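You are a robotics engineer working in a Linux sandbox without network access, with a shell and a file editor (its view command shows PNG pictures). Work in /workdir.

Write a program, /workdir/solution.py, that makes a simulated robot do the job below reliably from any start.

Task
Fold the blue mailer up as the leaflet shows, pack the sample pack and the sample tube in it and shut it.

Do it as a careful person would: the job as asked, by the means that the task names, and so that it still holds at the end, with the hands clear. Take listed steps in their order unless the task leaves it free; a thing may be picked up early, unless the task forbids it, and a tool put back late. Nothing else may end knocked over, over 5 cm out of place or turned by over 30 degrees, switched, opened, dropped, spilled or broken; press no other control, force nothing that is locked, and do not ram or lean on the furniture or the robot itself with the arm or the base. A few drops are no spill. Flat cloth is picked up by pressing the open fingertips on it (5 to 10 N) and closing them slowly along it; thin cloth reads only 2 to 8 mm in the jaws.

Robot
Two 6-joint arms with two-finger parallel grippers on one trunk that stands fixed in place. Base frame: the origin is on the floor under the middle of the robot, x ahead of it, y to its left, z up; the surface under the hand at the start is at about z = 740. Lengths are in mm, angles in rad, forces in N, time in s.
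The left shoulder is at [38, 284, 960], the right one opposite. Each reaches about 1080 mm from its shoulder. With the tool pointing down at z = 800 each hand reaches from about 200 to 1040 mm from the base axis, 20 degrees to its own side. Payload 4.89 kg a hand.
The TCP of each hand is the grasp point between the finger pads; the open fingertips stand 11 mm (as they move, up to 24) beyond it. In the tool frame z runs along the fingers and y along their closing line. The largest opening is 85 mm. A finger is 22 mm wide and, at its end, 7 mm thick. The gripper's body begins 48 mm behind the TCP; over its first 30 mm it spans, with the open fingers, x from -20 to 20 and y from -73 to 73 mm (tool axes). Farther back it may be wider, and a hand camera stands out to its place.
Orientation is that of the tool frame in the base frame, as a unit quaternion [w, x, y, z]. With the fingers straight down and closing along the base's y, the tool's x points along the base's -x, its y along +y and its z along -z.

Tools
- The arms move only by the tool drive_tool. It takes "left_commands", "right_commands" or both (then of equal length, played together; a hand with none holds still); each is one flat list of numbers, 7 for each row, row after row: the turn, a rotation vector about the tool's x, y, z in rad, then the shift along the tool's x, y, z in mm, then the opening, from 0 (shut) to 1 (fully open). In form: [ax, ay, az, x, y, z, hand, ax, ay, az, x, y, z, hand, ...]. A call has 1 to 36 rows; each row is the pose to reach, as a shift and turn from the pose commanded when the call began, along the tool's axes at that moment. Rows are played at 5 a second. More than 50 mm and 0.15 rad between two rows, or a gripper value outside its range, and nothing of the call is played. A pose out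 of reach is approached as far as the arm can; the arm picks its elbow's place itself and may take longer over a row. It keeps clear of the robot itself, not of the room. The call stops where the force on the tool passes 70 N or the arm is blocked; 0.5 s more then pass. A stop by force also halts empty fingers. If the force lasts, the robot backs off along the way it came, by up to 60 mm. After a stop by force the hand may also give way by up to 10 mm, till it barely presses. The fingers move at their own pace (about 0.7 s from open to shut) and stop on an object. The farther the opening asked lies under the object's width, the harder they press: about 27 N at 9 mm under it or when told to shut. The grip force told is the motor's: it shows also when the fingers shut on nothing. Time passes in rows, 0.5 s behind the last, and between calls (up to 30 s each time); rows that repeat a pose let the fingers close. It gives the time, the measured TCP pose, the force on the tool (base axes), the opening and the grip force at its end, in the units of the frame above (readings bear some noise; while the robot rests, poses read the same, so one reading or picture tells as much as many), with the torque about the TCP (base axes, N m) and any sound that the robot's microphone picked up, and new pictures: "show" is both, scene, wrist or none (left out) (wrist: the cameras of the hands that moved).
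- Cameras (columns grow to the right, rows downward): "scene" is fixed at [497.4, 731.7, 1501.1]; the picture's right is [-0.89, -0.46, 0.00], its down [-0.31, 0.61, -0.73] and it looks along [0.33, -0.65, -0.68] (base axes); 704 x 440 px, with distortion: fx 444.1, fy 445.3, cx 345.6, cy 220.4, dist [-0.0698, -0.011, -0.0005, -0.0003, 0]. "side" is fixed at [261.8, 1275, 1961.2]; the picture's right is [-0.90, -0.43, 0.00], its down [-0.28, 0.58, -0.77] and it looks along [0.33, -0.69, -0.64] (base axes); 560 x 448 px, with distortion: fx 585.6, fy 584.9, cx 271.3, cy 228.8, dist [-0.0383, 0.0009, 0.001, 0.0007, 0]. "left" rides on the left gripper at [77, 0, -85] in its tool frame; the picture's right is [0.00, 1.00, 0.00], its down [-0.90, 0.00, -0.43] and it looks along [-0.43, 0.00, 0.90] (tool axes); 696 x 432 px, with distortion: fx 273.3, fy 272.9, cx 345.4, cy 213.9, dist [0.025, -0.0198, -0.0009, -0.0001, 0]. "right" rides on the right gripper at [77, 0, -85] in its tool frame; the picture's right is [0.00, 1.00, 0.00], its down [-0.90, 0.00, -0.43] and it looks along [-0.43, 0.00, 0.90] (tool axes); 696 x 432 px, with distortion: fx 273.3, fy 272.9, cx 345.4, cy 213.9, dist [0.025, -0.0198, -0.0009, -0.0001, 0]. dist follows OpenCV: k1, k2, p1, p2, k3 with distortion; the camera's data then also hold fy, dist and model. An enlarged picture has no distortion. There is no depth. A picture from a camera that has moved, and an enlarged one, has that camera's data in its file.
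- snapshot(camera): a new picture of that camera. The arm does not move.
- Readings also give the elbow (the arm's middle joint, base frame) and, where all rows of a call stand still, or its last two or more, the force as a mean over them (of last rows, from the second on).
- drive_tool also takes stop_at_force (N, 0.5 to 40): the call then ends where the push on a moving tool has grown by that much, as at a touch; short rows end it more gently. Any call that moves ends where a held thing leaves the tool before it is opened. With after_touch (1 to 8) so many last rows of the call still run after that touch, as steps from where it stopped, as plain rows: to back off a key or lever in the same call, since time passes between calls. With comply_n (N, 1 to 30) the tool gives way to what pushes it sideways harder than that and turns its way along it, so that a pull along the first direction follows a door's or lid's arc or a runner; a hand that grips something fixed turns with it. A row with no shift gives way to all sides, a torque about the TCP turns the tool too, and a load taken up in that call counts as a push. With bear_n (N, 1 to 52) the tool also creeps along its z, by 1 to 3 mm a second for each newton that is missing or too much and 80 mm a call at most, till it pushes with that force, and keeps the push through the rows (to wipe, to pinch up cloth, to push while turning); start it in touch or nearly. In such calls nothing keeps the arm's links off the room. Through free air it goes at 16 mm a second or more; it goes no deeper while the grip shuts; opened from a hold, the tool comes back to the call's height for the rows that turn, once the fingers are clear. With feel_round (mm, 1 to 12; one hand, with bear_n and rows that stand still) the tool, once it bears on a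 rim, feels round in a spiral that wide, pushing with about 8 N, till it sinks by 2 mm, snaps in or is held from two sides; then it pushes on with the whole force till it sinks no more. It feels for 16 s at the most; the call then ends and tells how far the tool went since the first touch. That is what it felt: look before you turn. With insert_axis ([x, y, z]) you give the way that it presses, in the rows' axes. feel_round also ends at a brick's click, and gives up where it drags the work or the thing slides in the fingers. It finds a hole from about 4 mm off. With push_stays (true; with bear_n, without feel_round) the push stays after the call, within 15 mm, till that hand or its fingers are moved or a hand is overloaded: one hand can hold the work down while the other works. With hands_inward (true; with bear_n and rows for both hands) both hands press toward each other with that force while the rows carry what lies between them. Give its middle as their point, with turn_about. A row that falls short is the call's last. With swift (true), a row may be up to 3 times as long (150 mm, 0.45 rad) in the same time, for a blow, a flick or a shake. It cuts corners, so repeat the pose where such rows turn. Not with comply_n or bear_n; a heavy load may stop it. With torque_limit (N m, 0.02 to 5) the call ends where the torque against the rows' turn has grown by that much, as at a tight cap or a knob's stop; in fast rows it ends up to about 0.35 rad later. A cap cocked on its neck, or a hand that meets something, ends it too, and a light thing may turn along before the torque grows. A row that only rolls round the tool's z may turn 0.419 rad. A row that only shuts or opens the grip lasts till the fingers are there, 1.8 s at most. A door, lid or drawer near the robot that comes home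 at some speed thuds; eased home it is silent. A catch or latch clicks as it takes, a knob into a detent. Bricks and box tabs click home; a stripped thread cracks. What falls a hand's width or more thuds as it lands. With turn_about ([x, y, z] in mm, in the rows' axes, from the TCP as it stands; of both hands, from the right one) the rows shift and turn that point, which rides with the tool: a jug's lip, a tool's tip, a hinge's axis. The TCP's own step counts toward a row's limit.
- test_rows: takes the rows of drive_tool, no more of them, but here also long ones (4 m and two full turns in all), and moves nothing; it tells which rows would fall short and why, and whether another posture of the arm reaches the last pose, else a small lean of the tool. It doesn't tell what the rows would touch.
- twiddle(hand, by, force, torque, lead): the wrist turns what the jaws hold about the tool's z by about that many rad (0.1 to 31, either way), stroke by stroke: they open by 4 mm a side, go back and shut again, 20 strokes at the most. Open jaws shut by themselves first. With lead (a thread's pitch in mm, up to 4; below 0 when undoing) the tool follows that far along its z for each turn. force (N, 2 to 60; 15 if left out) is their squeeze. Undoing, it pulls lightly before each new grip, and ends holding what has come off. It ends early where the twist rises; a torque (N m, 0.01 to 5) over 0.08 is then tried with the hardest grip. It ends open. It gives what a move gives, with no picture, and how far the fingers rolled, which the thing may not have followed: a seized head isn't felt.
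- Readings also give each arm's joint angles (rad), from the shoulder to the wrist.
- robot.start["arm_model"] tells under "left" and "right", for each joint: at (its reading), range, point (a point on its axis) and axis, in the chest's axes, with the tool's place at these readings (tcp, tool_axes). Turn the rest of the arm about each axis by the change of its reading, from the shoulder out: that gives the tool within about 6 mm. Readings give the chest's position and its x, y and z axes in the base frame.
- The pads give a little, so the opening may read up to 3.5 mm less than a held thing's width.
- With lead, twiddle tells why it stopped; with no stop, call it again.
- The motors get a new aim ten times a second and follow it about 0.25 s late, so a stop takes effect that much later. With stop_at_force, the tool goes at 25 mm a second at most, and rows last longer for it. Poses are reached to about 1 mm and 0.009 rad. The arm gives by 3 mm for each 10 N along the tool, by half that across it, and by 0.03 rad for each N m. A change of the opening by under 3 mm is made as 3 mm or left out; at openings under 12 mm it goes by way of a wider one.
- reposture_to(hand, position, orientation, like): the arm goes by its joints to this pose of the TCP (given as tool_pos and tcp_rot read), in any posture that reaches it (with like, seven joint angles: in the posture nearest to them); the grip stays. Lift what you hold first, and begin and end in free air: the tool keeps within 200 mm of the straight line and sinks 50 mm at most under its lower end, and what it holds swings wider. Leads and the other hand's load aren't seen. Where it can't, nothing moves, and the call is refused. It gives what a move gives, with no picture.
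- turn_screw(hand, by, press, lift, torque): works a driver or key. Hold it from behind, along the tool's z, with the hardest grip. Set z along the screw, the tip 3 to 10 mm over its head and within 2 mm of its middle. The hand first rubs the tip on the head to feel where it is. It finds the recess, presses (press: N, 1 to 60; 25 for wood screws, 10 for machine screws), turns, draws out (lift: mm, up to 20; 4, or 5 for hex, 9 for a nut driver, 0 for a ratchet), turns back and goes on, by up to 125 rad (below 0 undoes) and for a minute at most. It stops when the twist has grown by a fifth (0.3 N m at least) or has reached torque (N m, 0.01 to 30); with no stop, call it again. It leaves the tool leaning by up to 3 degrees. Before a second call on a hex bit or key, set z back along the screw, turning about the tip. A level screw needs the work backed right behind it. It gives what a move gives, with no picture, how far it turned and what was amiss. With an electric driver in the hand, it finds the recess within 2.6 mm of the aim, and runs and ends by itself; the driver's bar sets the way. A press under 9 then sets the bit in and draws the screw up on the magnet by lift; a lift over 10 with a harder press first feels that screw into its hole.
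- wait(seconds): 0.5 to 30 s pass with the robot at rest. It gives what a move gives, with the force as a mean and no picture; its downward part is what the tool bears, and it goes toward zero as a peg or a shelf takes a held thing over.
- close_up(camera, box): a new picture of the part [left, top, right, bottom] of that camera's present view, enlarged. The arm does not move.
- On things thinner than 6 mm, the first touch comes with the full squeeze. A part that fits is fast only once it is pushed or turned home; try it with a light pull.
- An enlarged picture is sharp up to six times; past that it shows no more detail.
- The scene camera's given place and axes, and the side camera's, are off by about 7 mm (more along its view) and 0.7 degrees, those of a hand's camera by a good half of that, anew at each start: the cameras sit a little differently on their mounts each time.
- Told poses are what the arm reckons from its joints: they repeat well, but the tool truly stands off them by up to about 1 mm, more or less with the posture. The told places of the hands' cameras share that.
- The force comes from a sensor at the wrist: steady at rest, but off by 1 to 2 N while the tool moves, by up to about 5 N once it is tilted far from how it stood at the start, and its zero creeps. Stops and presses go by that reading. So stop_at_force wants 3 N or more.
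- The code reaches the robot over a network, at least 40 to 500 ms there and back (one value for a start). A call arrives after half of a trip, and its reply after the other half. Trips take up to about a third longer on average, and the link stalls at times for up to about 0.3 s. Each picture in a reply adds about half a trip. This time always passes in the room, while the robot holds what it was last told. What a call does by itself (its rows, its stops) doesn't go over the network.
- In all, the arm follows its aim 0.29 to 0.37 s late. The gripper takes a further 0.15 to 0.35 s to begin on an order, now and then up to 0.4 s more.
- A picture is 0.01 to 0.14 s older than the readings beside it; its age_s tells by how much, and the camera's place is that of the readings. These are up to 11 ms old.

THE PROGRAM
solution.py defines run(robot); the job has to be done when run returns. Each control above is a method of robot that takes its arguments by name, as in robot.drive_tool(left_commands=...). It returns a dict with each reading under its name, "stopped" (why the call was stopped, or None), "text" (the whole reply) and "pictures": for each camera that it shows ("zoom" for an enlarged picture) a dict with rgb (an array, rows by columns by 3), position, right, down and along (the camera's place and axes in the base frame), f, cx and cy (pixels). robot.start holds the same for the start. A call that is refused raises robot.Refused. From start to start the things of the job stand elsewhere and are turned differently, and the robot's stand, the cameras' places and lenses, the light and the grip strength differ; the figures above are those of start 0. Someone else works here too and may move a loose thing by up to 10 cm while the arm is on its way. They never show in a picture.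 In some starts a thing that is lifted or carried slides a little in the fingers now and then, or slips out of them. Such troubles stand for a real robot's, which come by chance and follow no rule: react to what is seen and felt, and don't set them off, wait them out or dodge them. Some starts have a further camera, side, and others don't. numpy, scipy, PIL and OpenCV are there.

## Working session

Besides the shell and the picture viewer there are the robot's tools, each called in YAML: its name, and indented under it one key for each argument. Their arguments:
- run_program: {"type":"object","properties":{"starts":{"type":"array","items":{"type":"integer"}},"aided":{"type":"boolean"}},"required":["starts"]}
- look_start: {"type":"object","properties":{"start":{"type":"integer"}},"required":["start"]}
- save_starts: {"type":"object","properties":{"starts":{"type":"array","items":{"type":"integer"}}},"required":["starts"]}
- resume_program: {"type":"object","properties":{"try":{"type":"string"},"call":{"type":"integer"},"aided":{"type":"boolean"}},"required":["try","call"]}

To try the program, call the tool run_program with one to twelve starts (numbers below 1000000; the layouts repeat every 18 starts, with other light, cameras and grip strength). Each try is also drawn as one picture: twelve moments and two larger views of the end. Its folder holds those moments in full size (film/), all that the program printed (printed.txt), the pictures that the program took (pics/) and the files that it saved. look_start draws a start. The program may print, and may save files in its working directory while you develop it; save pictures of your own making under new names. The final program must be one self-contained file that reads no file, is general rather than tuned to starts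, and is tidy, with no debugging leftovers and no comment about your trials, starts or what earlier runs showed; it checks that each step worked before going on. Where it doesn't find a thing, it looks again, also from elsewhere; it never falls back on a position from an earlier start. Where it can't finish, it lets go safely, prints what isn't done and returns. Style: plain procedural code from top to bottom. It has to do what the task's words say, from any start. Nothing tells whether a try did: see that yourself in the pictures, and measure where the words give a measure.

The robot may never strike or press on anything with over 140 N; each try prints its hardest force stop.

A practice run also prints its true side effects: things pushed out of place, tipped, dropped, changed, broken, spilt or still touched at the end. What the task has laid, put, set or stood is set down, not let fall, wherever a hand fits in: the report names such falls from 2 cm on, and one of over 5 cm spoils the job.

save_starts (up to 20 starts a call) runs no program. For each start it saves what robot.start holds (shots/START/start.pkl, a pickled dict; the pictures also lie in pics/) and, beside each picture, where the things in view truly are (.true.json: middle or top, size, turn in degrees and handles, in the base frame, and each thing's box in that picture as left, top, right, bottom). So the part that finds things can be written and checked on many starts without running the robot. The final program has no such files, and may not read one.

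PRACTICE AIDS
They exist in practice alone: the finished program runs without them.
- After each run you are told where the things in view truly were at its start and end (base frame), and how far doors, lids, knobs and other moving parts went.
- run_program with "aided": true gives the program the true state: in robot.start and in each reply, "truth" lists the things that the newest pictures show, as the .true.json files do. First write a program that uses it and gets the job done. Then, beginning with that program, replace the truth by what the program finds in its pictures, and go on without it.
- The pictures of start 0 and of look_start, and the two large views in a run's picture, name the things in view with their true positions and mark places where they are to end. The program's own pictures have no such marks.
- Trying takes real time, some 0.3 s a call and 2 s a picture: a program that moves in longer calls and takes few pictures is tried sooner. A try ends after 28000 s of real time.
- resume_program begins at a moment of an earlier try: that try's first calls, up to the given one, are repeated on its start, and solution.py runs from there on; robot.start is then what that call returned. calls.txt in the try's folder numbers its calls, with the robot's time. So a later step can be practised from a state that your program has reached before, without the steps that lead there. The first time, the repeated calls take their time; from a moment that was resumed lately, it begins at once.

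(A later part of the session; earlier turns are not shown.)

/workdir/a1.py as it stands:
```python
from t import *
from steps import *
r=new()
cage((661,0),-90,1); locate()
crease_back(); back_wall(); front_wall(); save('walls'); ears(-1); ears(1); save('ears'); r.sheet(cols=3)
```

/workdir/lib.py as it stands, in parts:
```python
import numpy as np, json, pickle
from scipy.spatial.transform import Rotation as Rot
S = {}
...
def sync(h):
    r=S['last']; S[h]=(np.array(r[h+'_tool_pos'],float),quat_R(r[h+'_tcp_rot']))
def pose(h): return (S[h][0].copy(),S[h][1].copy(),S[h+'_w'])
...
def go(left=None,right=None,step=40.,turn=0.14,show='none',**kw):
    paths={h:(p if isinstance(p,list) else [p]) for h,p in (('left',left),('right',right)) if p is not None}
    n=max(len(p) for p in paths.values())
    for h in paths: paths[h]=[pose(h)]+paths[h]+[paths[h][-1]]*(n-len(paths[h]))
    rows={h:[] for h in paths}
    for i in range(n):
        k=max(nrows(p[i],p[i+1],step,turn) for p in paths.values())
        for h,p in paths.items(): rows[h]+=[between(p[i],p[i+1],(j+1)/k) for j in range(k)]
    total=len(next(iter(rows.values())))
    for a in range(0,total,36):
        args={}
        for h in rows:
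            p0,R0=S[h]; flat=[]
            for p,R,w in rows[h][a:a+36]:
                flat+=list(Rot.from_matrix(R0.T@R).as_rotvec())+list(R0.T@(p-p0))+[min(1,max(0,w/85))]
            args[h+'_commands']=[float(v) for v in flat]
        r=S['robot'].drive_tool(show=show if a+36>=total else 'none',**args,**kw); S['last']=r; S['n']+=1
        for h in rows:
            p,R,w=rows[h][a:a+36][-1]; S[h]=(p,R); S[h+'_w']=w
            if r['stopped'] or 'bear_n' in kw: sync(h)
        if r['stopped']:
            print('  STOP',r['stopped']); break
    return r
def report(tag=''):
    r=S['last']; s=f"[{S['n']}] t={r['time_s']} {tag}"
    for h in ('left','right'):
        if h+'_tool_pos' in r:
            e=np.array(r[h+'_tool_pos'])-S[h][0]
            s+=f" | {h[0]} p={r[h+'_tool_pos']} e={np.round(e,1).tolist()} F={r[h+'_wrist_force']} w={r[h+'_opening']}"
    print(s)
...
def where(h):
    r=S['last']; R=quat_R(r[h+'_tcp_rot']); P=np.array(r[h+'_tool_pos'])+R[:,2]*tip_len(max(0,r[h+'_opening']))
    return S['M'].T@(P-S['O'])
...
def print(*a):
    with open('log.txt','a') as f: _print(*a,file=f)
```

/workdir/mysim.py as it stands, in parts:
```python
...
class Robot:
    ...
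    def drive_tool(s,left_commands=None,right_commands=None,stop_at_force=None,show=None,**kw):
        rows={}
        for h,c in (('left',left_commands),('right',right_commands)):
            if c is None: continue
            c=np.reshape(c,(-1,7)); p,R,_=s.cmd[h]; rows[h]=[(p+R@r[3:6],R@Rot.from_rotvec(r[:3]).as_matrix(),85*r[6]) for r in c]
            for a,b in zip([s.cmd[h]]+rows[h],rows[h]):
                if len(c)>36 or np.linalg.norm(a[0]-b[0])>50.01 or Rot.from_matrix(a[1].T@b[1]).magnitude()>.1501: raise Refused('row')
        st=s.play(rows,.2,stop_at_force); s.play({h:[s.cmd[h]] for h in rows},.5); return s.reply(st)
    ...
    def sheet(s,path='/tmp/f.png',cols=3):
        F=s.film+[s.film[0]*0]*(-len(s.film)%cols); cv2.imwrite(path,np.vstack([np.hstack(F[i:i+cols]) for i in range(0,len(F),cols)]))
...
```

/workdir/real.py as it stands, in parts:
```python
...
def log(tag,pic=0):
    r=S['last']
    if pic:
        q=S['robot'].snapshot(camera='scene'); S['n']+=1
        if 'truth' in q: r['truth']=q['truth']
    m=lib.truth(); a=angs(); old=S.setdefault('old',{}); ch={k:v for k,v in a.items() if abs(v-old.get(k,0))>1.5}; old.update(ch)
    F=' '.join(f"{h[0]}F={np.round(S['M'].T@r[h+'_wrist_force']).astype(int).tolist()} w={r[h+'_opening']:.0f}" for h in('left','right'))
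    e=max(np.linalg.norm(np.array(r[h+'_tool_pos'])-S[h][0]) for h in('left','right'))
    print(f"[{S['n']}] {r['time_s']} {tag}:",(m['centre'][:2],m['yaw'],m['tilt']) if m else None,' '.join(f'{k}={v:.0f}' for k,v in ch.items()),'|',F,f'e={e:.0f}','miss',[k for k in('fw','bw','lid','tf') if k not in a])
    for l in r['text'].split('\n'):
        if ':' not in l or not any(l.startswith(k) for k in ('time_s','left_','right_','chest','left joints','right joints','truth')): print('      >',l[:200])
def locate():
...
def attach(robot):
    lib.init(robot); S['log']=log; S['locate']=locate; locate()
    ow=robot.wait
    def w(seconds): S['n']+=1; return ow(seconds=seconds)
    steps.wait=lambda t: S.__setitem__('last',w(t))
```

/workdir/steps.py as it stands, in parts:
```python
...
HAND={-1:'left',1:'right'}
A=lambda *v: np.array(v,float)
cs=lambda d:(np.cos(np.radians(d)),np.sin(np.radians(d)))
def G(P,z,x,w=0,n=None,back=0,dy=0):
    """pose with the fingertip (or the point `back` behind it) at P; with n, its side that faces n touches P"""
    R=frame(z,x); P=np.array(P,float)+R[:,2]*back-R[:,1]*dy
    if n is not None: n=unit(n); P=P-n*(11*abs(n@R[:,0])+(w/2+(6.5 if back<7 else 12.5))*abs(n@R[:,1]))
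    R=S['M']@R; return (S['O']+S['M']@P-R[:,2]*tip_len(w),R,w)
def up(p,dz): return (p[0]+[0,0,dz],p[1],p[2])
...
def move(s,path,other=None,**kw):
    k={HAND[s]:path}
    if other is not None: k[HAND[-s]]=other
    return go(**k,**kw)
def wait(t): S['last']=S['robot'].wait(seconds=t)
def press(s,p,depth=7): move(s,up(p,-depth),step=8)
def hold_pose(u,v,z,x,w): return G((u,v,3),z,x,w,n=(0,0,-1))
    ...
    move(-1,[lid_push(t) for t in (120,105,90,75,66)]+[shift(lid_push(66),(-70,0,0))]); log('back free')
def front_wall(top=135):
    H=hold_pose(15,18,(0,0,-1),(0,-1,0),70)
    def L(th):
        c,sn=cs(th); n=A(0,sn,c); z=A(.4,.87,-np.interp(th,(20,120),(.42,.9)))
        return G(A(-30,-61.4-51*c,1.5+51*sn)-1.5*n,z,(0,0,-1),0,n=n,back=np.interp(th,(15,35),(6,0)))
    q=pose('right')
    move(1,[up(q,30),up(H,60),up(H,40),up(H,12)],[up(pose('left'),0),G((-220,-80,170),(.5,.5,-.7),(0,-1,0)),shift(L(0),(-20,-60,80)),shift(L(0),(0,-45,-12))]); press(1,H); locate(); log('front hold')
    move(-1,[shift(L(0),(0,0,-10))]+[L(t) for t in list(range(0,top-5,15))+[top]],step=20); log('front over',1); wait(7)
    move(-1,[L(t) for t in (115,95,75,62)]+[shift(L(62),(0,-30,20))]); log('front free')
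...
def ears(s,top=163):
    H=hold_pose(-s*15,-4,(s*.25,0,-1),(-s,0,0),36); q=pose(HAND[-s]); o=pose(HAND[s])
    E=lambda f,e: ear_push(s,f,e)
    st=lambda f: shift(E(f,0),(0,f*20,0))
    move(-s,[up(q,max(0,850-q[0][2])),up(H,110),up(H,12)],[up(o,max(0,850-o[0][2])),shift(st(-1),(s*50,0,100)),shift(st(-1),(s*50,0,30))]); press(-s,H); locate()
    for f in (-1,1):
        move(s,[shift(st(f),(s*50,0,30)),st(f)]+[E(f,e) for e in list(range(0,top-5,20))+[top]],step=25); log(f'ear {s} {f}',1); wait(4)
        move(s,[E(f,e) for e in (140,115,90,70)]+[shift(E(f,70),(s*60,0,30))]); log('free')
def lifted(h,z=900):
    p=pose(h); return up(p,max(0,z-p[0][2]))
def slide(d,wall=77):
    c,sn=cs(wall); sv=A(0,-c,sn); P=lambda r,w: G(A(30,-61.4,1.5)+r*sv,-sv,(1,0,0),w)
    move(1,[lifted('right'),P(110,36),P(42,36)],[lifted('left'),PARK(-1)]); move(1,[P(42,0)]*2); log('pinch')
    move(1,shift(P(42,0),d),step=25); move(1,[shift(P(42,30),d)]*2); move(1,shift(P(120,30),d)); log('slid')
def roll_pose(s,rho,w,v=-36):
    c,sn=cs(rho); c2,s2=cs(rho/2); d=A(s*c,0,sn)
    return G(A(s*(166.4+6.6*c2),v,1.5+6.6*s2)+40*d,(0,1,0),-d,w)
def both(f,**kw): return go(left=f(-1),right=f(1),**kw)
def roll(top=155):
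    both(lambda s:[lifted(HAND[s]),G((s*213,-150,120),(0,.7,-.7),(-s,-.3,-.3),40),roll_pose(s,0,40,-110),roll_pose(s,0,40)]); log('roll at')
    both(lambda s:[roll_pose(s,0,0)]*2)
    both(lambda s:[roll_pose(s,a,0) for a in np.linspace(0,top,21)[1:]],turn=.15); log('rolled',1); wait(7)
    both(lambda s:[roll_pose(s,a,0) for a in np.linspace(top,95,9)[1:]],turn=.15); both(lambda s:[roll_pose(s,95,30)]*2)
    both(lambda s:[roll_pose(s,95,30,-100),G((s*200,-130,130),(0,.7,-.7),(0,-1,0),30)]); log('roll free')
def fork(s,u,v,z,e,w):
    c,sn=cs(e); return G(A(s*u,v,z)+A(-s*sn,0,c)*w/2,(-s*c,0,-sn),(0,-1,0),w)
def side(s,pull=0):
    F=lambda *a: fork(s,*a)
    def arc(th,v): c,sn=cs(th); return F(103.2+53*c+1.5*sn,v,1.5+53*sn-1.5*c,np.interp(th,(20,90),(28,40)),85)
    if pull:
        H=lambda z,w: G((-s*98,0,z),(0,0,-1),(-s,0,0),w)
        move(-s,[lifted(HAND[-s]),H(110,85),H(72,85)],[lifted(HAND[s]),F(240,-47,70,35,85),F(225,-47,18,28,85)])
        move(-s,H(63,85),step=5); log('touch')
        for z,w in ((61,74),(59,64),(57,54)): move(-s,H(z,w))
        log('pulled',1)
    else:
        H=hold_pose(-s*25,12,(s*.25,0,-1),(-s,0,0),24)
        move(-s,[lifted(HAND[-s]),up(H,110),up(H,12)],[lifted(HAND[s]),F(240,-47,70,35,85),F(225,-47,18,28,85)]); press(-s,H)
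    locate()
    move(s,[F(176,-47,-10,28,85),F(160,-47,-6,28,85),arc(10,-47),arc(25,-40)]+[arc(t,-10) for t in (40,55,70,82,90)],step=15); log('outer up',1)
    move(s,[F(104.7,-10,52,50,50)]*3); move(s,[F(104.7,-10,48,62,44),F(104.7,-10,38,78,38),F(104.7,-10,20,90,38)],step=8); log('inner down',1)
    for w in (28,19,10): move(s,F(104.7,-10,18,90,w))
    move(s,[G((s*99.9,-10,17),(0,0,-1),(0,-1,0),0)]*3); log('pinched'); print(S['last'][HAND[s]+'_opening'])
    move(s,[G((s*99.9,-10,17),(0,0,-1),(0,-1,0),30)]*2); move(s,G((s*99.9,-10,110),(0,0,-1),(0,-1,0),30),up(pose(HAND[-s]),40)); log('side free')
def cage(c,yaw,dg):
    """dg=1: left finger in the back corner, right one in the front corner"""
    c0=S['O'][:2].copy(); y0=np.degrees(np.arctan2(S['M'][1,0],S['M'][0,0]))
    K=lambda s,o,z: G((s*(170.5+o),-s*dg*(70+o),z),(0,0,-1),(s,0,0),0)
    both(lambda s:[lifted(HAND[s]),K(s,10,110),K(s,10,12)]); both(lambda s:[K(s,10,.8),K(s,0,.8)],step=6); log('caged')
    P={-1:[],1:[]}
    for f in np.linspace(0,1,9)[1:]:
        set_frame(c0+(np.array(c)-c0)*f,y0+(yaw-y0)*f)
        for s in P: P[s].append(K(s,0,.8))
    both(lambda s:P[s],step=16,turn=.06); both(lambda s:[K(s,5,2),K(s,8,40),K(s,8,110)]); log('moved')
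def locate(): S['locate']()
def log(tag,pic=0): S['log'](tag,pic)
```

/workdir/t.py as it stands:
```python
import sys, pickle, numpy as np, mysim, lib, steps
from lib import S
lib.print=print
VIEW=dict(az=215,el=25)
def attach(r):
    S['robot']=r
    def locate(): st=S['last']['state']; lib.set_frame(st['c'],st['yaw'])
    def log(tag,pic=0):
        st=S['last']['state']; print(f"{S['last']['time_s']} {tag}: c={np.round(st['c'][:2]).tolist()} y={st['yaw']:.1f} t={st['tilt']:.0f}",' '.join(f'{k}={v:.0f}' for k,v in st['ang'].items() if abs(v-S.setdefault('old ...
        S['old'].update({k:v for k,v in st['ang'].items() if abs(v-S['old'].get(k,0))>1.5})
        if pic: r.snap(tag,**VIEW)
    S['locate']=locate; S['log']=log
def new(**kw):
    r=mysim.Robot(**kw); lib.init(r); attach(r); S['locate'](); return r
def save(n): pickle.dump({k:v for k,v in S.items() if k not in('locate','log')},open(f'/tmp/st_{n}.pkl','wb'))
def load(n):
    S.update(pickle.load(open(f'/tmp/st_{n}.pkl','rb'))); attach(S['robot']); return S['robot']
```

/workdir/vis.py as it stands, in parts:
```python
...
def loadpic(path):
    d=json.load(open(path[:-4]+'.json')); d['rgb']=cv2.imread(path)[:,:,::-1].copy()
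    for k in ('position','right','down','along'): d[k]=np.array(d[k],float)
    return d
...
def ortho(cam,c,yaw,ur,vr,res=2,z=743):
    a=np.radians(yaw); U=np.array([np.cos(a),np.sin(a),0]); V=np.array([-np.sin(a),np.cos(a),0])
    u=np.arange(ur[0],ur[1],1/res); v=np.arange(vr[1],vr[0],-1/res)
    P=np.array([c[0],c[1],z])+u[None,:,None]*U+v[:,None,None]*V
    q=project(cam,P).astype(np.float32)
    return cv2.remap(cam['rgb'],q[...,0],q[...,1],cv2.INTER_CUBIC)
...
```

View /workdir/runs/015_start16/film.png

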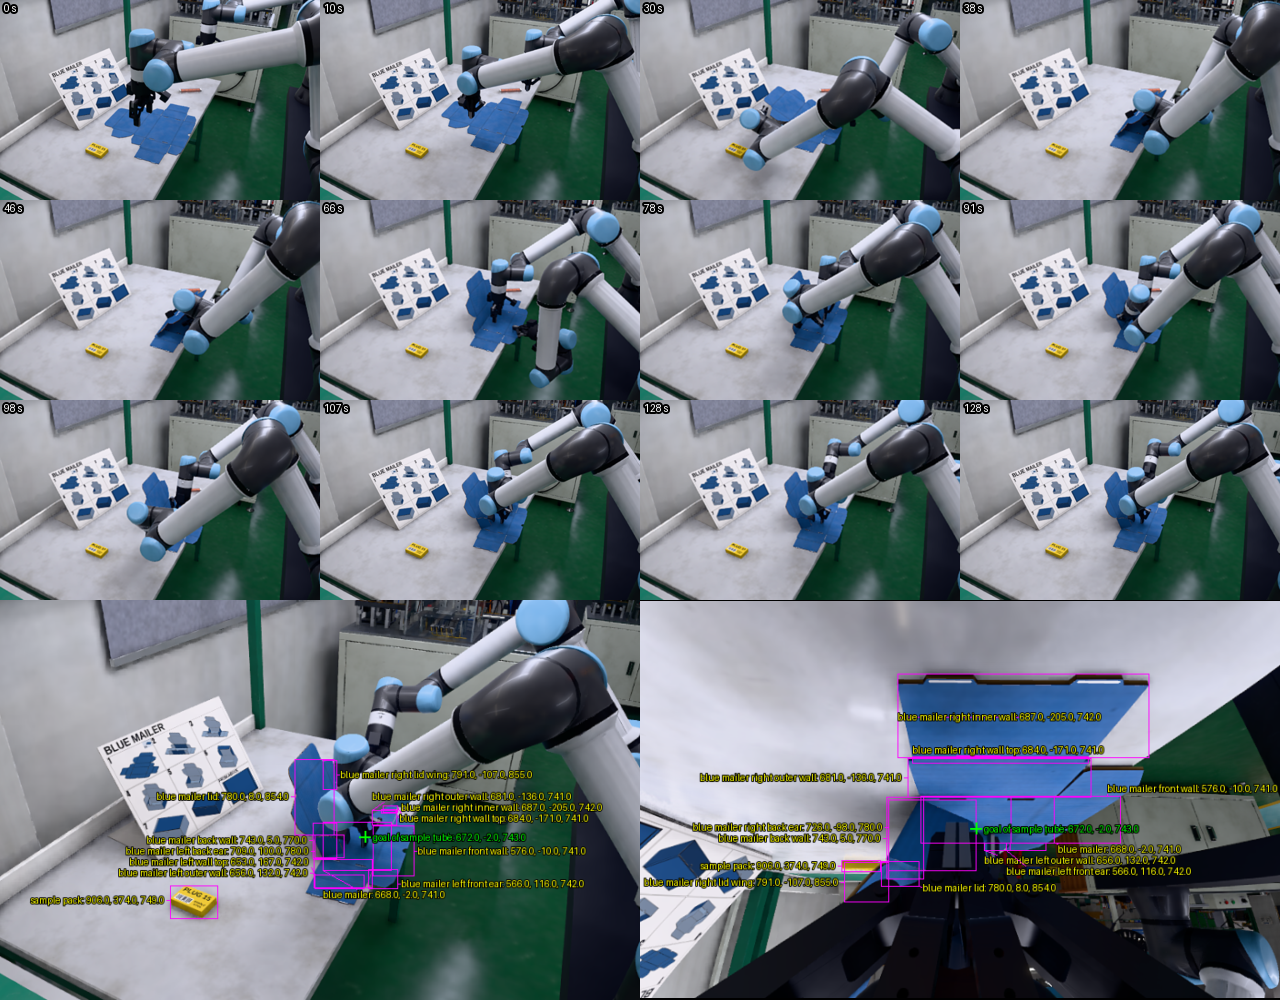

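```bash
cd /workdir
python3 - <<'EOF'
s=open('lib.py').read()
a=s.index("    total=len(next"); b=s.index("def report")
s=s[:a]+'''    total=len(next(iter(rows.values())))
    for a in range(0,total,36):
        args={}; aim={h:pose(h) for h in('left','right')}
        for h in rows:
            p0,R0=S[h]; flat=[]
            for p,R,w in rows[h][a:a+36]:
                flat+=list(Rot.from_matrix(R0.T@R).as_rotvec())+list(R0.T@(p-p0))+[min(1,max(0,w/85))]
            args[h+'_commands']=[float(v) for v in flat]
        r=S['robot'].drive_tool(show=show if a+36>=total else 'none',**args,**kw); S['last']=r; S['n']+=1
        for h in rows:
            p,R,w=rows[h][a:a+36][-1]; S[h]=(p,R); S[h+'_w']=w
        if r['stopped']:
            print('  STOP',r['stopped'][:110]); sync('left'); sync('right')
            if 'held thing' in r['stopped']:
                k=a+int(re.search(r'row (\\d+)',r['stopped'])[1])-1
                return go(**{h:rows[h][k:] if h in rows else aim[h] for h in aim},step=50,turn=.149,show=show,**kw)
            if 'stop_at_force' not in kw: raise RuntimeError(r['stopped'])
            break
    return r
'''+s[b:]
s=s.replace("import numpy as np, json, pickle","import numpy as np, json, pickle, re")
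open('lib.py','w').write(s)
s=open('steps.py').read()
a=s.index("def roll_pose"); b=s.index("def cage")
s=s[:a]+'''def both(f,**kw): return go(left=f(-1),right=f(1),**kw)
def fork(s,u,v,z,e,w):
    c,sn=cs(e); return G(A(s*u,v,z)+A(-s*sn,0,c)*w/2,(-s*c,0,-sn),(0,-1,0),w)
def flap(s,th,ab,w,r=38,v=-6):
    """grip on the inner wall: outer wall at th, inner wall at ab degrees"""
    P=A(103.2,1.5)+63.2*A(*cs(th))+6.6*A(*cs((th+ab)/2))+r*A(*cs(ab)); c,sn=cs(ab)
    return G((s*P[0],v,P[1]),(-s*c,0,-sn),(0,-1,0),w)
def side_crease(s):
    F=lambda *a: fork(s,*a); P=lambda *a: flap(s,*a)
    def arc(th,v): c,sn=cs(th); return F(103.2+112*c+3*sn,v,1.5+112*sn-3*c,36,36)
    H=hold_pose(-s*25,12,(s*.25,0,-1),(-s,0,0),24)
    move(-s,[lifted(HAND[-s]),up(H,110),up(H,12)],[lifted(HAND[s]),F(260,-45,70,45,36),F(260,-45,-2,36,36)]); press(-s,H); locate()
    move(s,[F(245,-45,-12,36,36),F(220,-45,-12,36,36),arc(5,-45),arc(15,-35),arc(25,-10),arc(36,-6)],step=15); log('chain up')
    move(s,[P(36,36,16),P(36,36,0),P(36,36,0),P(36,36,0)]); log('gripped')
    move(s,[P(t,t,0) for t in (50,65,78,89)]); log('wall up',1)
    q=pose(HAND[-s]); move(-s,[(q[0]+[0,0,20],q[1],34),up(q,100),G((-s*300,-40,190),(s*.3,0,-1),(-s,0,0),85)])
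    move(s,[P(t,a,0) for t,a in ((75,105),(58,120),(42,132),(28,138),(15,138))]); log('bent',1); wait(6)
    move(s,[P(t,a,0) for t,a in ((28,130),(42,120))]); log('eased'); move(s,[P(42,120,30)]*2); move(s,P(42,120,30,110)); log('creased')
def side_close(s,pull):
    F=lambda *a: fork(s,*a)
    def arc(th,v=-8): c,sn=cs(th); return F(103.2+50*c+1.5*sn,v,1.5+50*sn-1.5*c,np.interp(th,(20,90),(34,42)),85)
    start=[lifted(HAND[s]),F(200,-8,110,60,85),F(200,-8,30,34,85),F(165,-8,8,34,85)]
    if pull:
        H=lambda z,w: G((-s*98,0,z),(0,0,-1),(-s,0,0),w)
        move(-s,[lifted(HAND[-s]),H(110,85),H(76,85)],start)
        move(-s,H(64,85),step=5); log('touch')
        for z,w in ((61,74),(58,64),(54,56)): move(-s,H(z,w))
        log('pulled',1)
    else:
        H=hold_pose(-s*25,12,(s*.25,0,-1),(-s,0,0),24)
        move(-s,[lifted(HAND[-s]),up(H,110),up(H,12)],start); press(-s,H)
    locate()
    move(s,[arc(t) for t in (20,40,55,70,82,90)],step=12); log('outer up',1)
    for z,e,w in ((50,46,66),(50,54,50),(47,66,42)): move(s,[F(104.7,-8,z,e,w)]*2)
    log('over',1)
    move(s,[F(104.7,-8,38,78,42),F(104.7,-8,20,90,42)],step=8); log('inner down')
    for w in (30,20,11): move(s,F(104.7,-8,18,90,w))
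    move(s,[G((s*99.9,-8,17),(0,0,-1),(0,-1,0),0)]*3); log('pinched'); print('   w',S['last'][HAND[s]+'_opening'])
    move(s,[G((s*99.9,-8,17),(0,0,-1),(0,-1,0),30)]*2); move(s,G((s*99.9,-8,110),(0,0,-1),(0,-1,0),30),up(pose(HAND[-s]),40)); log('side free',1)
'''+s[b:]
open('steps.py','w').write(s)
EOF
python3 a1.py | tail -1 | cut -c1-100; cat > a2.py <<'EOF'
from t import *
from steps import *
r=load('ears'); VIEW.update(az=190,el=25)
try:
    locate(); slide((0,611-S['O'][0],0)); locate(); side_crease(-1); locate(); side_close(-1,1); locate(); side_crease(1); locate(); side_close(1,0); save('box')
finally: r.sheet(cols=4)
EOF
python3 a2.py 2>&1 | cut -c1-260
```

```text
114.0 free: c=[668.0, 0.0] y=-89.4 t=0 bw=73 rfe=80 rbe=88 | Lapad-base:10 Lbpad-base:10 Rafoll-rfe:
119.0 pinch: c=[668.0, 0.0] y=-89.4 t=0  | Rapad-fw:9 Rbpad-fw:9
121.9 slid: c=[611.0, -1.0] y=-89.3 t=0  | Rapad-fw:9 Rbpad-fw:9
128.4 chain up: c=[611.0, -1.0] y=-89.4 t=0 low=33 lwt=3 liw=2 | Lapad-liw:3 Rapad-base:12 Rbpad-base:12
129.7 gripped: c=[611.0, -1.0] y=-89.4 t=0 low=35 lwt=1 liw=0 | Lapad-liw:13 Lbpad-liw:12 Rapad-base:10 Rbpad-base:10
131.8 wall up: c=[611.0, -1.0] y=-89.3 t=0 lfe=89 low=88 | Lapad-liw:13 Lbpad-liw:12 Rapad-base:10 Rbpad-base:10 lfe-low:0.2
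136.6 bent: c=[611.0, -1.0] y=-89.3 t=0 lfe=80 low=17 lwt=50 liw=72 | Lapad-liw:16 Lbback-lfe:0.2 Lbpad-liw:14
143.7 eased: c=[611.0, -1.0] y=-89.3 t=0 low=43 lwt=32 liw=46 | Lapad-liw:12 Lbback-lfe:0.2 Lbpad-liw:10
145.5 creased: c=[611.0, -1.0] y=-89.3 t=0 low=34 lwt=28 liw=41 | Lapad-liw:0.2
150.1 touch: c=[611.0, -1.0] y=-89.3 t=0 low=38 lwt=42 liw=60 | Lbpad-liw:1.4 Rapad-rfe:2 Rbpad-rbe:10
152.2 pulled: c=[611.0, -1.0] y=-89.3 t=0 fw=90 bw=89 lfe=85 | Lbpad-liw:1.3 Rapad-rfe:8 Rbpad-rbe:13 lfe-low:0.3
154.7 outer up: c=[611.0, -1.0] y=-89.3 t=0 lfe=90 low=88 lwt=29 liw=41 | Lapad-low:3 Lbpad-liw:1.3 Rapad-rfe:7 Rbcoup-lid:0.6 Rbpad-rbe:11 lfe-low:0.3
157.6 over: c=[611.0, -2.0] y=-89.2 t=0 fw=92 lid=-2 lwt=43 liw=58 | Lapad-low:6 Lbpad-liw:2 Rapad-rfe:7 Rbcoup-lid:1.2 Rbcoup-rlw:0.2 Rbpad-rbe:11 lbe-low:1.2 lfe-low:1.3
159.1 inner down: c=[611.0, -2.0] y=-89.2 t=0 bw=90 lwt=63 liw=82 | Lapad-low:4 Lbpad-liw:3 Rapad-rfe:7 Rbcoup-lid:1.4 Rbcoup-rlw:0.2 Rbpad-rbe:11 fw-liw:7 lfe-low:0.3
162.3 pinched: c=[611.0, -1.0] y=-89.2 t=0 low=90 lwt=70 liw=110 | Lapad-low:28 Lbpad-liw:30 Rapad-rfe:7 Rbcoup-lid:1.3 Rbcoup-rlw:0.3 Rbpad-rbe:10 fw-liw:4 fw-lwt:23 lbe-liw:6 lbe-low:0.6 lfe-liw:9 lfe-low:0.8
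   w 9.0
164.3 side free: c=[609.0, 18.0] y=-89.9 t=15 fw=86 bw=86 lid=-0 low=87 lwt=56 liw=94 | Lapad-low:13 Lbpad-liw:13 Rapad-rfe:7 Rbcoup-lid:1.0 Rbcoup-rlw:0.4 Rbpad-rbe:10 fw-liw:1.0 fw-lwt:7 lbe-liw:3 lbe-low:0.7 lfe-liw:4 lfe-low:0.8
179.1 chain up: c=[523.0, 73.0] y=167.8 t=7 lid=-11 tf=-10 lbe=90 low=90 lwt=91 liw=89 row=18 rwt=3 riw=3 | Lalink-low:51 Lalink-lwt:64 Lapad-low:33 Lbfoll-fw:4 Lblink-fw:16 Lblink-liw:30 Lbpad-liw:20 Rapad-riw:0.9 Rapad-tf:10 Rbback-lid:1.5 Rbback-tf:4 Rbcoup
180.4 gripped: c=[523.0, 73.0] y=167.9 t=7 rwt=6 riw=6 | Lalink-lwt:49 Rapad-riw:15 Rbpad-riw:16 lbe-liw:0.9 lbe-low:3 lbe-lwt:1.3 lfe-liw:0.9 lfe-low:2 lfe-lwt:1.1 WARN{'right trunk': 34.96}
182.5 wall up: c=[522.0, 79.0] y=165.2 t=6 rfe=90 rbe=90 row=90 rwt=-2 riw=-4 | Lalink-lwt:49 Lbpad-liw:1.0 Rapad-riw:22 Rbpad-riw:26 lbe-liw:1.4 lbe-low:0.7 lbe-lwt:2 lfe-liw:0.9 lfe-low:0.8 lfe-lwt:2 rbe-row:2 rfe-row:3 WARN{'right trunk': 56.27, 'arm-arm46'
188.1 bent: c=[509.0, 97.0] y=174.1 t=6 rbe=89 row=84 rwt=22 riw=38 | Lalink-lwt:26 Lapad-low:9 Rapad-riw:42 Rapad-rwt:23 Rbox-lid:2 Rbpad-riw:42 lbe-liw:0.8 lbe-lwt:9 lfe-low:1.0 lfe-lwt:8 rfe-row:0.8 WARN{'arm-arm46': -11.67, 'arm-arm45': 12.78, 'arm-arm15':
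195.2 eased: c=[520.0, 95.0] y=174.6 t=4 rfe=86 rbe=87 row=68 rwt=18 riw=30 | Rapad-riw:23 Rapad-rwt:27 Rbox-lid:2 Rbpad-riw:37 lbe-lwt:4 lfe-low:0.2 lfe-lwt:1.1 rfe-row:0.2 WARN{'left reach': -26.3}
197.0 creased: c=[256.0, 13.0] y=35.2 t=105 rfe=82 row=48 rwt=12 riw=22 | Rapad-riw:0.6 Rblink-riw:0.4 Rbpad-riw:0.9 lbe-lwt:2 lfe-low:0.2 lfe-lwt:1.4 WARN{'left reach': -26.3}
237.3 outer up: c=[-8670.0, -512.0] y=-129.9 t=35  | lbe-lwt:1.3 lfe-low:0.2 lfe-lwt:1.1 WARN{'left reach': -26.3, 'left q6': -3.09, 'arm-arm45': -42.59, 'right q6': -3.1, 'arm-arm35': -76.41, 'arm-arm43': -80.11, 'arm-arm34': -78.63, 'left trunk': 94.2, 'arm-
240.2 over: c=[-9261.0, -546.0] y=161.9 t=19  | lbe-lwt:1.3 lfe-low:0.2 lfe-lwt:1.1 WARN{'left trunk': 94.2, 'right reach': -682.72}
241.7 inner down: c=[-9621.0, -623.0] y=35.7 t=117  | lbe-lwt:1.3 lfe-low:0.2 lfe-lwt:1.1 WARN{'left trunk': 94.2, 'right reach': -574.3}
244.9 pinched: c=[-10252.0, -669.0] y=-175.6 t=80  | lbe-lwt:1.3 lfe-low:0.2 lfe-lwt:1.1 WARN{'left trunk': 94.2, 'right reach': -506.12}
   w 0.0
246.9 side free: c=[-10687.0, -694.0] y=37.2 t=84  | lbe-lwt:1.3 lfe-low:0.2 lfe-lwt:1.1 WARN{'left trunk': 94.2, 'right reach': -513.75}
```

```bash
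cd /workdir; sed -i 's/for z,w in ((61,74),(58,64),(54,56)): move(-s,H(z,w))/for z,w in ((61,74),(58,66),(55.5,60)): move(-s,H(z,w))/' steps.py
sed -i 's/def front_wall(top=135)/def front_wall(top=138)/' steps.py
cat > solution.py <<'EOF'
import sys
sys.path.insert(0,'/workdir')
import real
from steps import *
def run(robot):
    real.attach(robot)
    front_wall(); ears(-1); ears(1)
    locate(); slide((0,611-S['O'][0],0)); locate(); side_crease(-1); locate(); side_close(-1,1); log('end',1)
EOF
python3 - <<'EOF'
s=open('/workdir/real.py').read()
s=s.replace("""    F=' '.join""","""    F=' '.join""").replace(",'miss',[k for k in('fw','bw','lid','tf') if k not in a])",")")
s=s.replace("'right joints','truth'))","'right joints','truth','stops so far'))")
open('/workdir/real.py','w').write(s)
EOF
sed -n 14,22p runs/015_start16/calls.txt | cut -c1-100
```

```text
14 38.1 s drive_tool
15 38.2 s snapshot
16 45.9 s wait
17 49.7 s drive_tool
18 50.9 s drive_tool
19 53.3 s drive_tool
20 57.7 s drive_tool
21 57.8 s snapshot
22 65.5 s wait
```

resume_program:
  try: "015_start16"
  call: 17
  aided: true

```text
start 16: the program ran to its end; ended at 206 s after 66 calls; force stops 0; side effects: none; picture: runs/016_start16/film.png
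truly, at the start (base frame, mm): blue mailer middle [704.0, 94.0, 741.0], turned -87.0 degrees; sample pack middle [906.0, 374.0, 749.0], turned 177.0 degrees; blue mailer inside top [708.0, 94.0, 743.0], turned -87.0 degrees; sample tube middle [719.0, -324.0, 748.0], turned -150.0 degrees; blue mailer left inner wall middle [691.0, 298.0, 741.0], turned to 0.0 degrees (shut 90.0, open 0.0); blue mailer left wall top middle [694.0, 263.0, 741.0], turned to 0.0 degrees (shut 90.0, open 0.0); blue mailer left outer wall middle [696.0, 229.0, 741.0], turned to 0.0 degrees (shut 90.0, open 0.0); blue mailer right inner wall middle [716.0, -110.0, 741.0], turned to 0.0 degrees (shut 90.0, open 0.0); blue mailer right front ear middle [620.0, -39.0, 741.0], turned to -0.0 degrees (shut 90.0, open 0.0); blue mailer left front ear middle [605.0, 215.0, 741.0], turned to -0.0 degrees (shut 90.0, open 0.0); blue mailer right wall top middle [714.0, -76.0, 741.0], turned to 0.0 degrees (shut 90.0, open 0.0); blue mailer left back ear middle [788.0, 227.0, 741.0], turned to 0.0 degrees (shut 90.0, open 0.0); blue mailer right outer wall middle [712.0, -41.0, 741.0], turned to 0.0 degrees (shut 90.0, open 0.0); blue mailer left lid wing middle [882.0, 220.0, 741.0], turned to 0.0 degrees (shut 90.0, open 0.0); blue mailer right back ear middle [803.0, -28.0, 741.0], turned to 0.0 degrees (shut 90.0, open 0.0); blue mailer front wall middle [611.0, 88.0, 741.0], turned to 0.0 degrees (shut 90.0, open 0.0)
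truly, at the end (base frame, mm): blue mailer middle [582.0, -13.0, 743.0], turned -90.0 degrees; sample pack middle [906.0, 374.0, 749.0], turned 177.0 degrees; blue mailer inside top [586.0, -13.0, 744.0], turned -90.0 degrees; sample tube middle [719.0, -324.0, 748.0], turned -150.0 degrees; blue mailer left inner wall middle [583.0, 103.0, 813.0], turned to 74.2 degrees (shut 90.0, open 0.0); blue mailer right back ear middle [632.0, -114.0, 781.0], turned to 87.1 degrees (shut 90.0, open 0.0); blue mailer left wall top middle [583.0, 130.0, 796.0], turned to 28.2 degrees (shut 90.0, open 0.0); blue mailer right lid wing middle [698.0, -128.0, 852.0], turned to 0.0 degrees (shut 90.0, open 0.0); blue mailer left back ear middle [632.0, 89.0, 781.0], turned to 86.6 degrees (shut 90.0, open 0.0); blue mailer left lid wing middle [698.0, 102.0, 852.0], turned to 0.0 degrees (shut 90.0, open 0.0); blue mailer right front ear middle [541.0, -120.0, 779.0], turned to 75.6 degrees (shut 90.0, open 0.0); blue mailer left outer wall middle [582.0, 110.0, 768.0], turned to 51.4 degrees (shut 90.0, open 0.0); blue mailer left front ear middle [541.0, 88.0, 779.0], turned to 87.8 degrees (shut 90.0, open 0.0); blue mailer lid middle [698.0, -13.0, 851.0], turned to -0.1 degrees (shut 90.0, open 0.0); blue mailer right outer wall middle [582.0, -148.0, 743.0], turned to 0.2 degrees (shut 90.0, open 0.0); blue mailer back wall middle [657.0, -13.0, 770.0], turned to 64.8 degrees (shut 90.0, open 0.0)
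truly, parts that move: blue mailer left inner wall turns from 90 (shut) to 0 (open) degrees: 0 at the start, -0.3 to 130 on the way, 74.2 at the end; blue mailer left wall top turns from 90 (shut) to 0 (open) degrees: 0 at the start, 0 to 58.3 on the way, 28.2 at the end; blue mailer left outer wall turns from 90 (shut) to 0 (open) degrees: 0 at the start, 0 to 90.4 on the way, 51.4 at the end; blue mailer right inner wall turns from 90 (shut) to 0 (open) degrees: 0 at the start, 0 to 0 on the way, 0 at the end; blue mailer right front ear turns from 90 (shut) to 0 (open) degrees: -0 at the start, -0 to 158.3 on the way, 75.6 at the end; blue mailer left front ear turns from 90 (shut) to 0 (open) degrees: -0 at the start, -0 to 157.2 on the way, 87.8 at the end; blue mailer right wall top turns from 90 (shut) to 0 (open) degrees: 0 at the start, 0 to 0 on the way, -0 at the end; blue mailer left back ear turns from 90 (shut) to 0 (open) degrees: 0 at the start, 0 to 154.2 on the way, 86.6 at the end
```

```bash
cd /workdir; cat runs/016_start16/log.txt | cut -c1-170; ls runs/016_start16/pics | grep png | tr '\n' ' '
```

```text
[2] 56.6 front hold: ([667.0, 2.0], -89.0, 0) bw=72 | lF=[0, 3, -2] w=0 rF=[1, -5, 23] w=73 e=5
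[4] 60.0 front over: ([668.0, 2.0], -89.0, 0) fw=132 | lF=[1, -2, 0] w=0 rF=[0, -4, 23] w=73 e=5
[6] 69.7 front free: ([668.0, 2.0], -89.0, 0) fw=78 | lF=[-1, 3, -2] w=0 rF=[1, -4, 23] w=72 e=5
  STOP stopped in row 3 (right hand): the held thing left the tool; the commanded pose is now the measured one
[11] 80.6 ear -1 -1: ([668.0, 2.0], -90.0, 0) lfe=157 fw=72 | lF=[-1, -1, -1] w=0 rF=[-1, -1, 14] w=36 e=6
[13] 89.2 free: ([668.0, 2.0], -90.0, 0) lfe=91 | lF=[0, 0, -1] w=0 rF=[0, -1, 14] w=36 e=6
[15] 94.3 ear -1 1: ([668.0, 2.0], -90.0, 0) lbe=154 bw=65 | lF=[0, 0, -1] w=0 rF=[0, -1, 14] w=36 e=6
[17] 102.0 free: ([668.0, 2.0], -90.0, 0) lbe=90 lfe=73 | lF=[0, 0, -1] w=0 rF=[1, -1, 14] w=36 e=6
[21] 111.6 ear 1 -1: ([668.0, 2.0], -89.0, 0) rfe=158 | lF=[-1, -2, 12] w=37 rF=[0, 2, 0] w=0 e=6
[23] 119.2 free: ([668.0, 2.0], -89.0, 0) rfe=92 | lF=[-2, -2, 12] w=37 rF=[0, 0, -1] w=0 e=6
[25] 124.4 ear 1 1: ([668.0, 2.0], -89.0, 0) rbe=153 | lF=[0, -2, 12] w=37 rF=[1, 0, 0] w=0 e=6
[27] 132.9 free: ([668.0, 2.0], -89.0, 0) rbe=89 rfe=74 | lF=[-1, -2, 12] w=37 rF=[0, 0, 0] w=0 e=6
[29] 139.4 pinch: ([668.0, 2.0], -89.0, 0) fw=77 | lF=[0, 0, 0] w=0 rF=[0, 0, 0] w=3 e=0
[32] 143.7 slid: ([611.0, 1.0], -89.0, 0)  | lF=[0, 0, 0] w=0 rF=[0, 0, 0] w=30 e=0
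[35] 151.2 chain up: ([612.0, 1.0], -89.0, 0) liw=7 lwt=8 low=29 | lF=[-1, 0, -2] w=36 rF=[1, -2, 13] w=24 e=6
[36] 153.3 gripped: ([612.0, 1.0], -89.0, 0) liw=-0 lwt=2 low=35 | lF=[-4, 0, 0] w=3 rF=[1, -1, 13] w=24 e=6
[38] 155.7 wall up: ([612.0, 1.0], -89.0, 0) low=89 lfe=89 | lF=[-1, 0, 3] w=3 rF=[1, -1, 13] w=24 e=6
[41] 161.3 bent: ([612.0, -1.0], -89.0, 0) liw=105 low=17 lwt=16 | lF=[0, 2, 2] w=3 rF=[0, 1, 0] w=85 e=1
[43] 169.5 eased: ([612.0, -1.0], -89.0, 0) liw=70 lwt=7 low=42 | lF=[0, 1, 0] w=3 rF=[0, 1, 0] w=85 e=1
[45] 172.3 creased: ([612.0, -1.0], -89.0, 0) liw=62 low=40 | lF=[0, 1, 0] w=30 rF=[0, 1, 0] w=85 e=1
[47] 177.4 touch: ([612.0, -2.0], -89.0, 0) lwt=10 liw=88 low=42 | lF=[-1, 0, -1] w=85 rF=[0, 1, 4] w=86 e=2
[51] 182.6 pulled: ([612.0, -2.0], -89.0, 0) fw=92 | lF=[-1, 0, -1] w=85 rF=[-1, 1, 6] w=60 e=3
[53] 185.6 outer up: ([612.0, -2.0], -89.0, 0) liw=62 lwt=6 low=87 | lF=[-2, 0, -1] w=85 rF=[0, 1, 6] w=60 e=3
[57] 191.7 over: ([612.0, -3.0], -89.0, 0) lwt=11 liw=92 low=90 | lF=[-1, 0, 1] w=42 rF=[0, 1, 6] w=60 e=3
[58] 194.6 inner down: ([612.0, -2.0], -89.0, 0) liw=128 lwt=14 bw=82 | lF=[3, -1, -1] w=42 rF=[0, 0, 7] w=60 e=3
[62] 201.5 pinched: ([613.0, 0.0], -89.0, 0) liw=121 lwt=58 | lF=[-3, 0, 0] w=9 rF=[1, 1, 6] w=60 e=3
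   w 9.2
[65] 205.2 side free: ([581.0, -13.0], -90.0, 3) liw=74 rbe=87 lwt=28 lbe=87 low=52 rfe=76 bw=66 | lF=[1, 0, 0] w=30 rF=[0, 0, 0] w=61 e=1
[66] 205.2 end: ([582.0, -13.0], -90.0, 2)  | lF=[1, 0, 0] w=30 rF=[0, 0, 0] w=61 e=1
030_scene.png 040_scene.png 046_scene.png 054_scene.png 059_scene.png 075_scene.png 078_scene.png 090_scene.png 092_scene.png 096_scene.png 105_scene.png 106_scene.png 
```

```bash
cd /workdir; python3 -c "
import vis,cv2
ims=[cv2.resize(cv2.imread(f'runs/016_start16/pics/{n}_scene.png')[150:400,230:530],None,fx=1.4,fy=1.4) for n in ('078','090','096','105')]
vis.sheet(ims,'/tmp/a.png',cols=2)"; grep -h '"name"' runs/016_start16/pics/090_scene.json | head -2; ls runs/016_start16/film
```

```text
00_0s.png
01_19s.png
02_46s.png
03_68s.png
04_81s.png
05_94s.png
06_112s.png
07_133s.png
08_156s.png
09_183s.png
10_203s.png
11_206s.png
```

View /tmp/a.png

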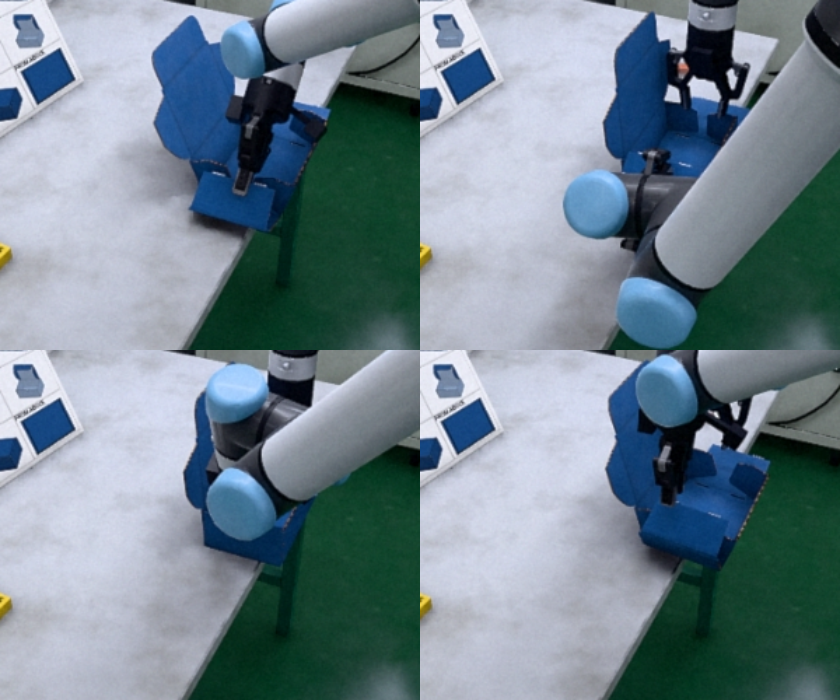

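```bash
cd /workdir
python3 - <<'EOF'
import vis,cv2,numpy as np
ims=[]
for i in range(18):
    out=None
    for h in ('left','right'):
        c=vis.loadpic(f'shots/{i}/pics/000_{h}.png')
        im=vis.ortho(c,(0,0),-90,(-700,700) ,(400,1200),res=0.3,z=740)
        if out is None: out=im
        else:
            W=im.shape[1]//2; out[:,W:]=np.where(im[:,W:].sum(2,keepdims=True)>0,im[:,W:],out[:,W:]); out=np.where(out.sum(2,keepdims=True)>0,out,im)
    out=np.ascontiguousarray(out[:,:,::-1]); 
    for x in (586,1050): y=int((1200-x)*.3); cv2.line(out,(0,y),(25,y),(0,0,255),1); cv2.line(out,(395,y),(420,y),(0,0,255),1)
    cv2.putText(out,str(i),(4,14),0,.5,(0,255,255),1); ims.append(out)
vis.sheet(ims,'/tmp/a.png',cols=3)
EOF
```

```text
(no output)
```

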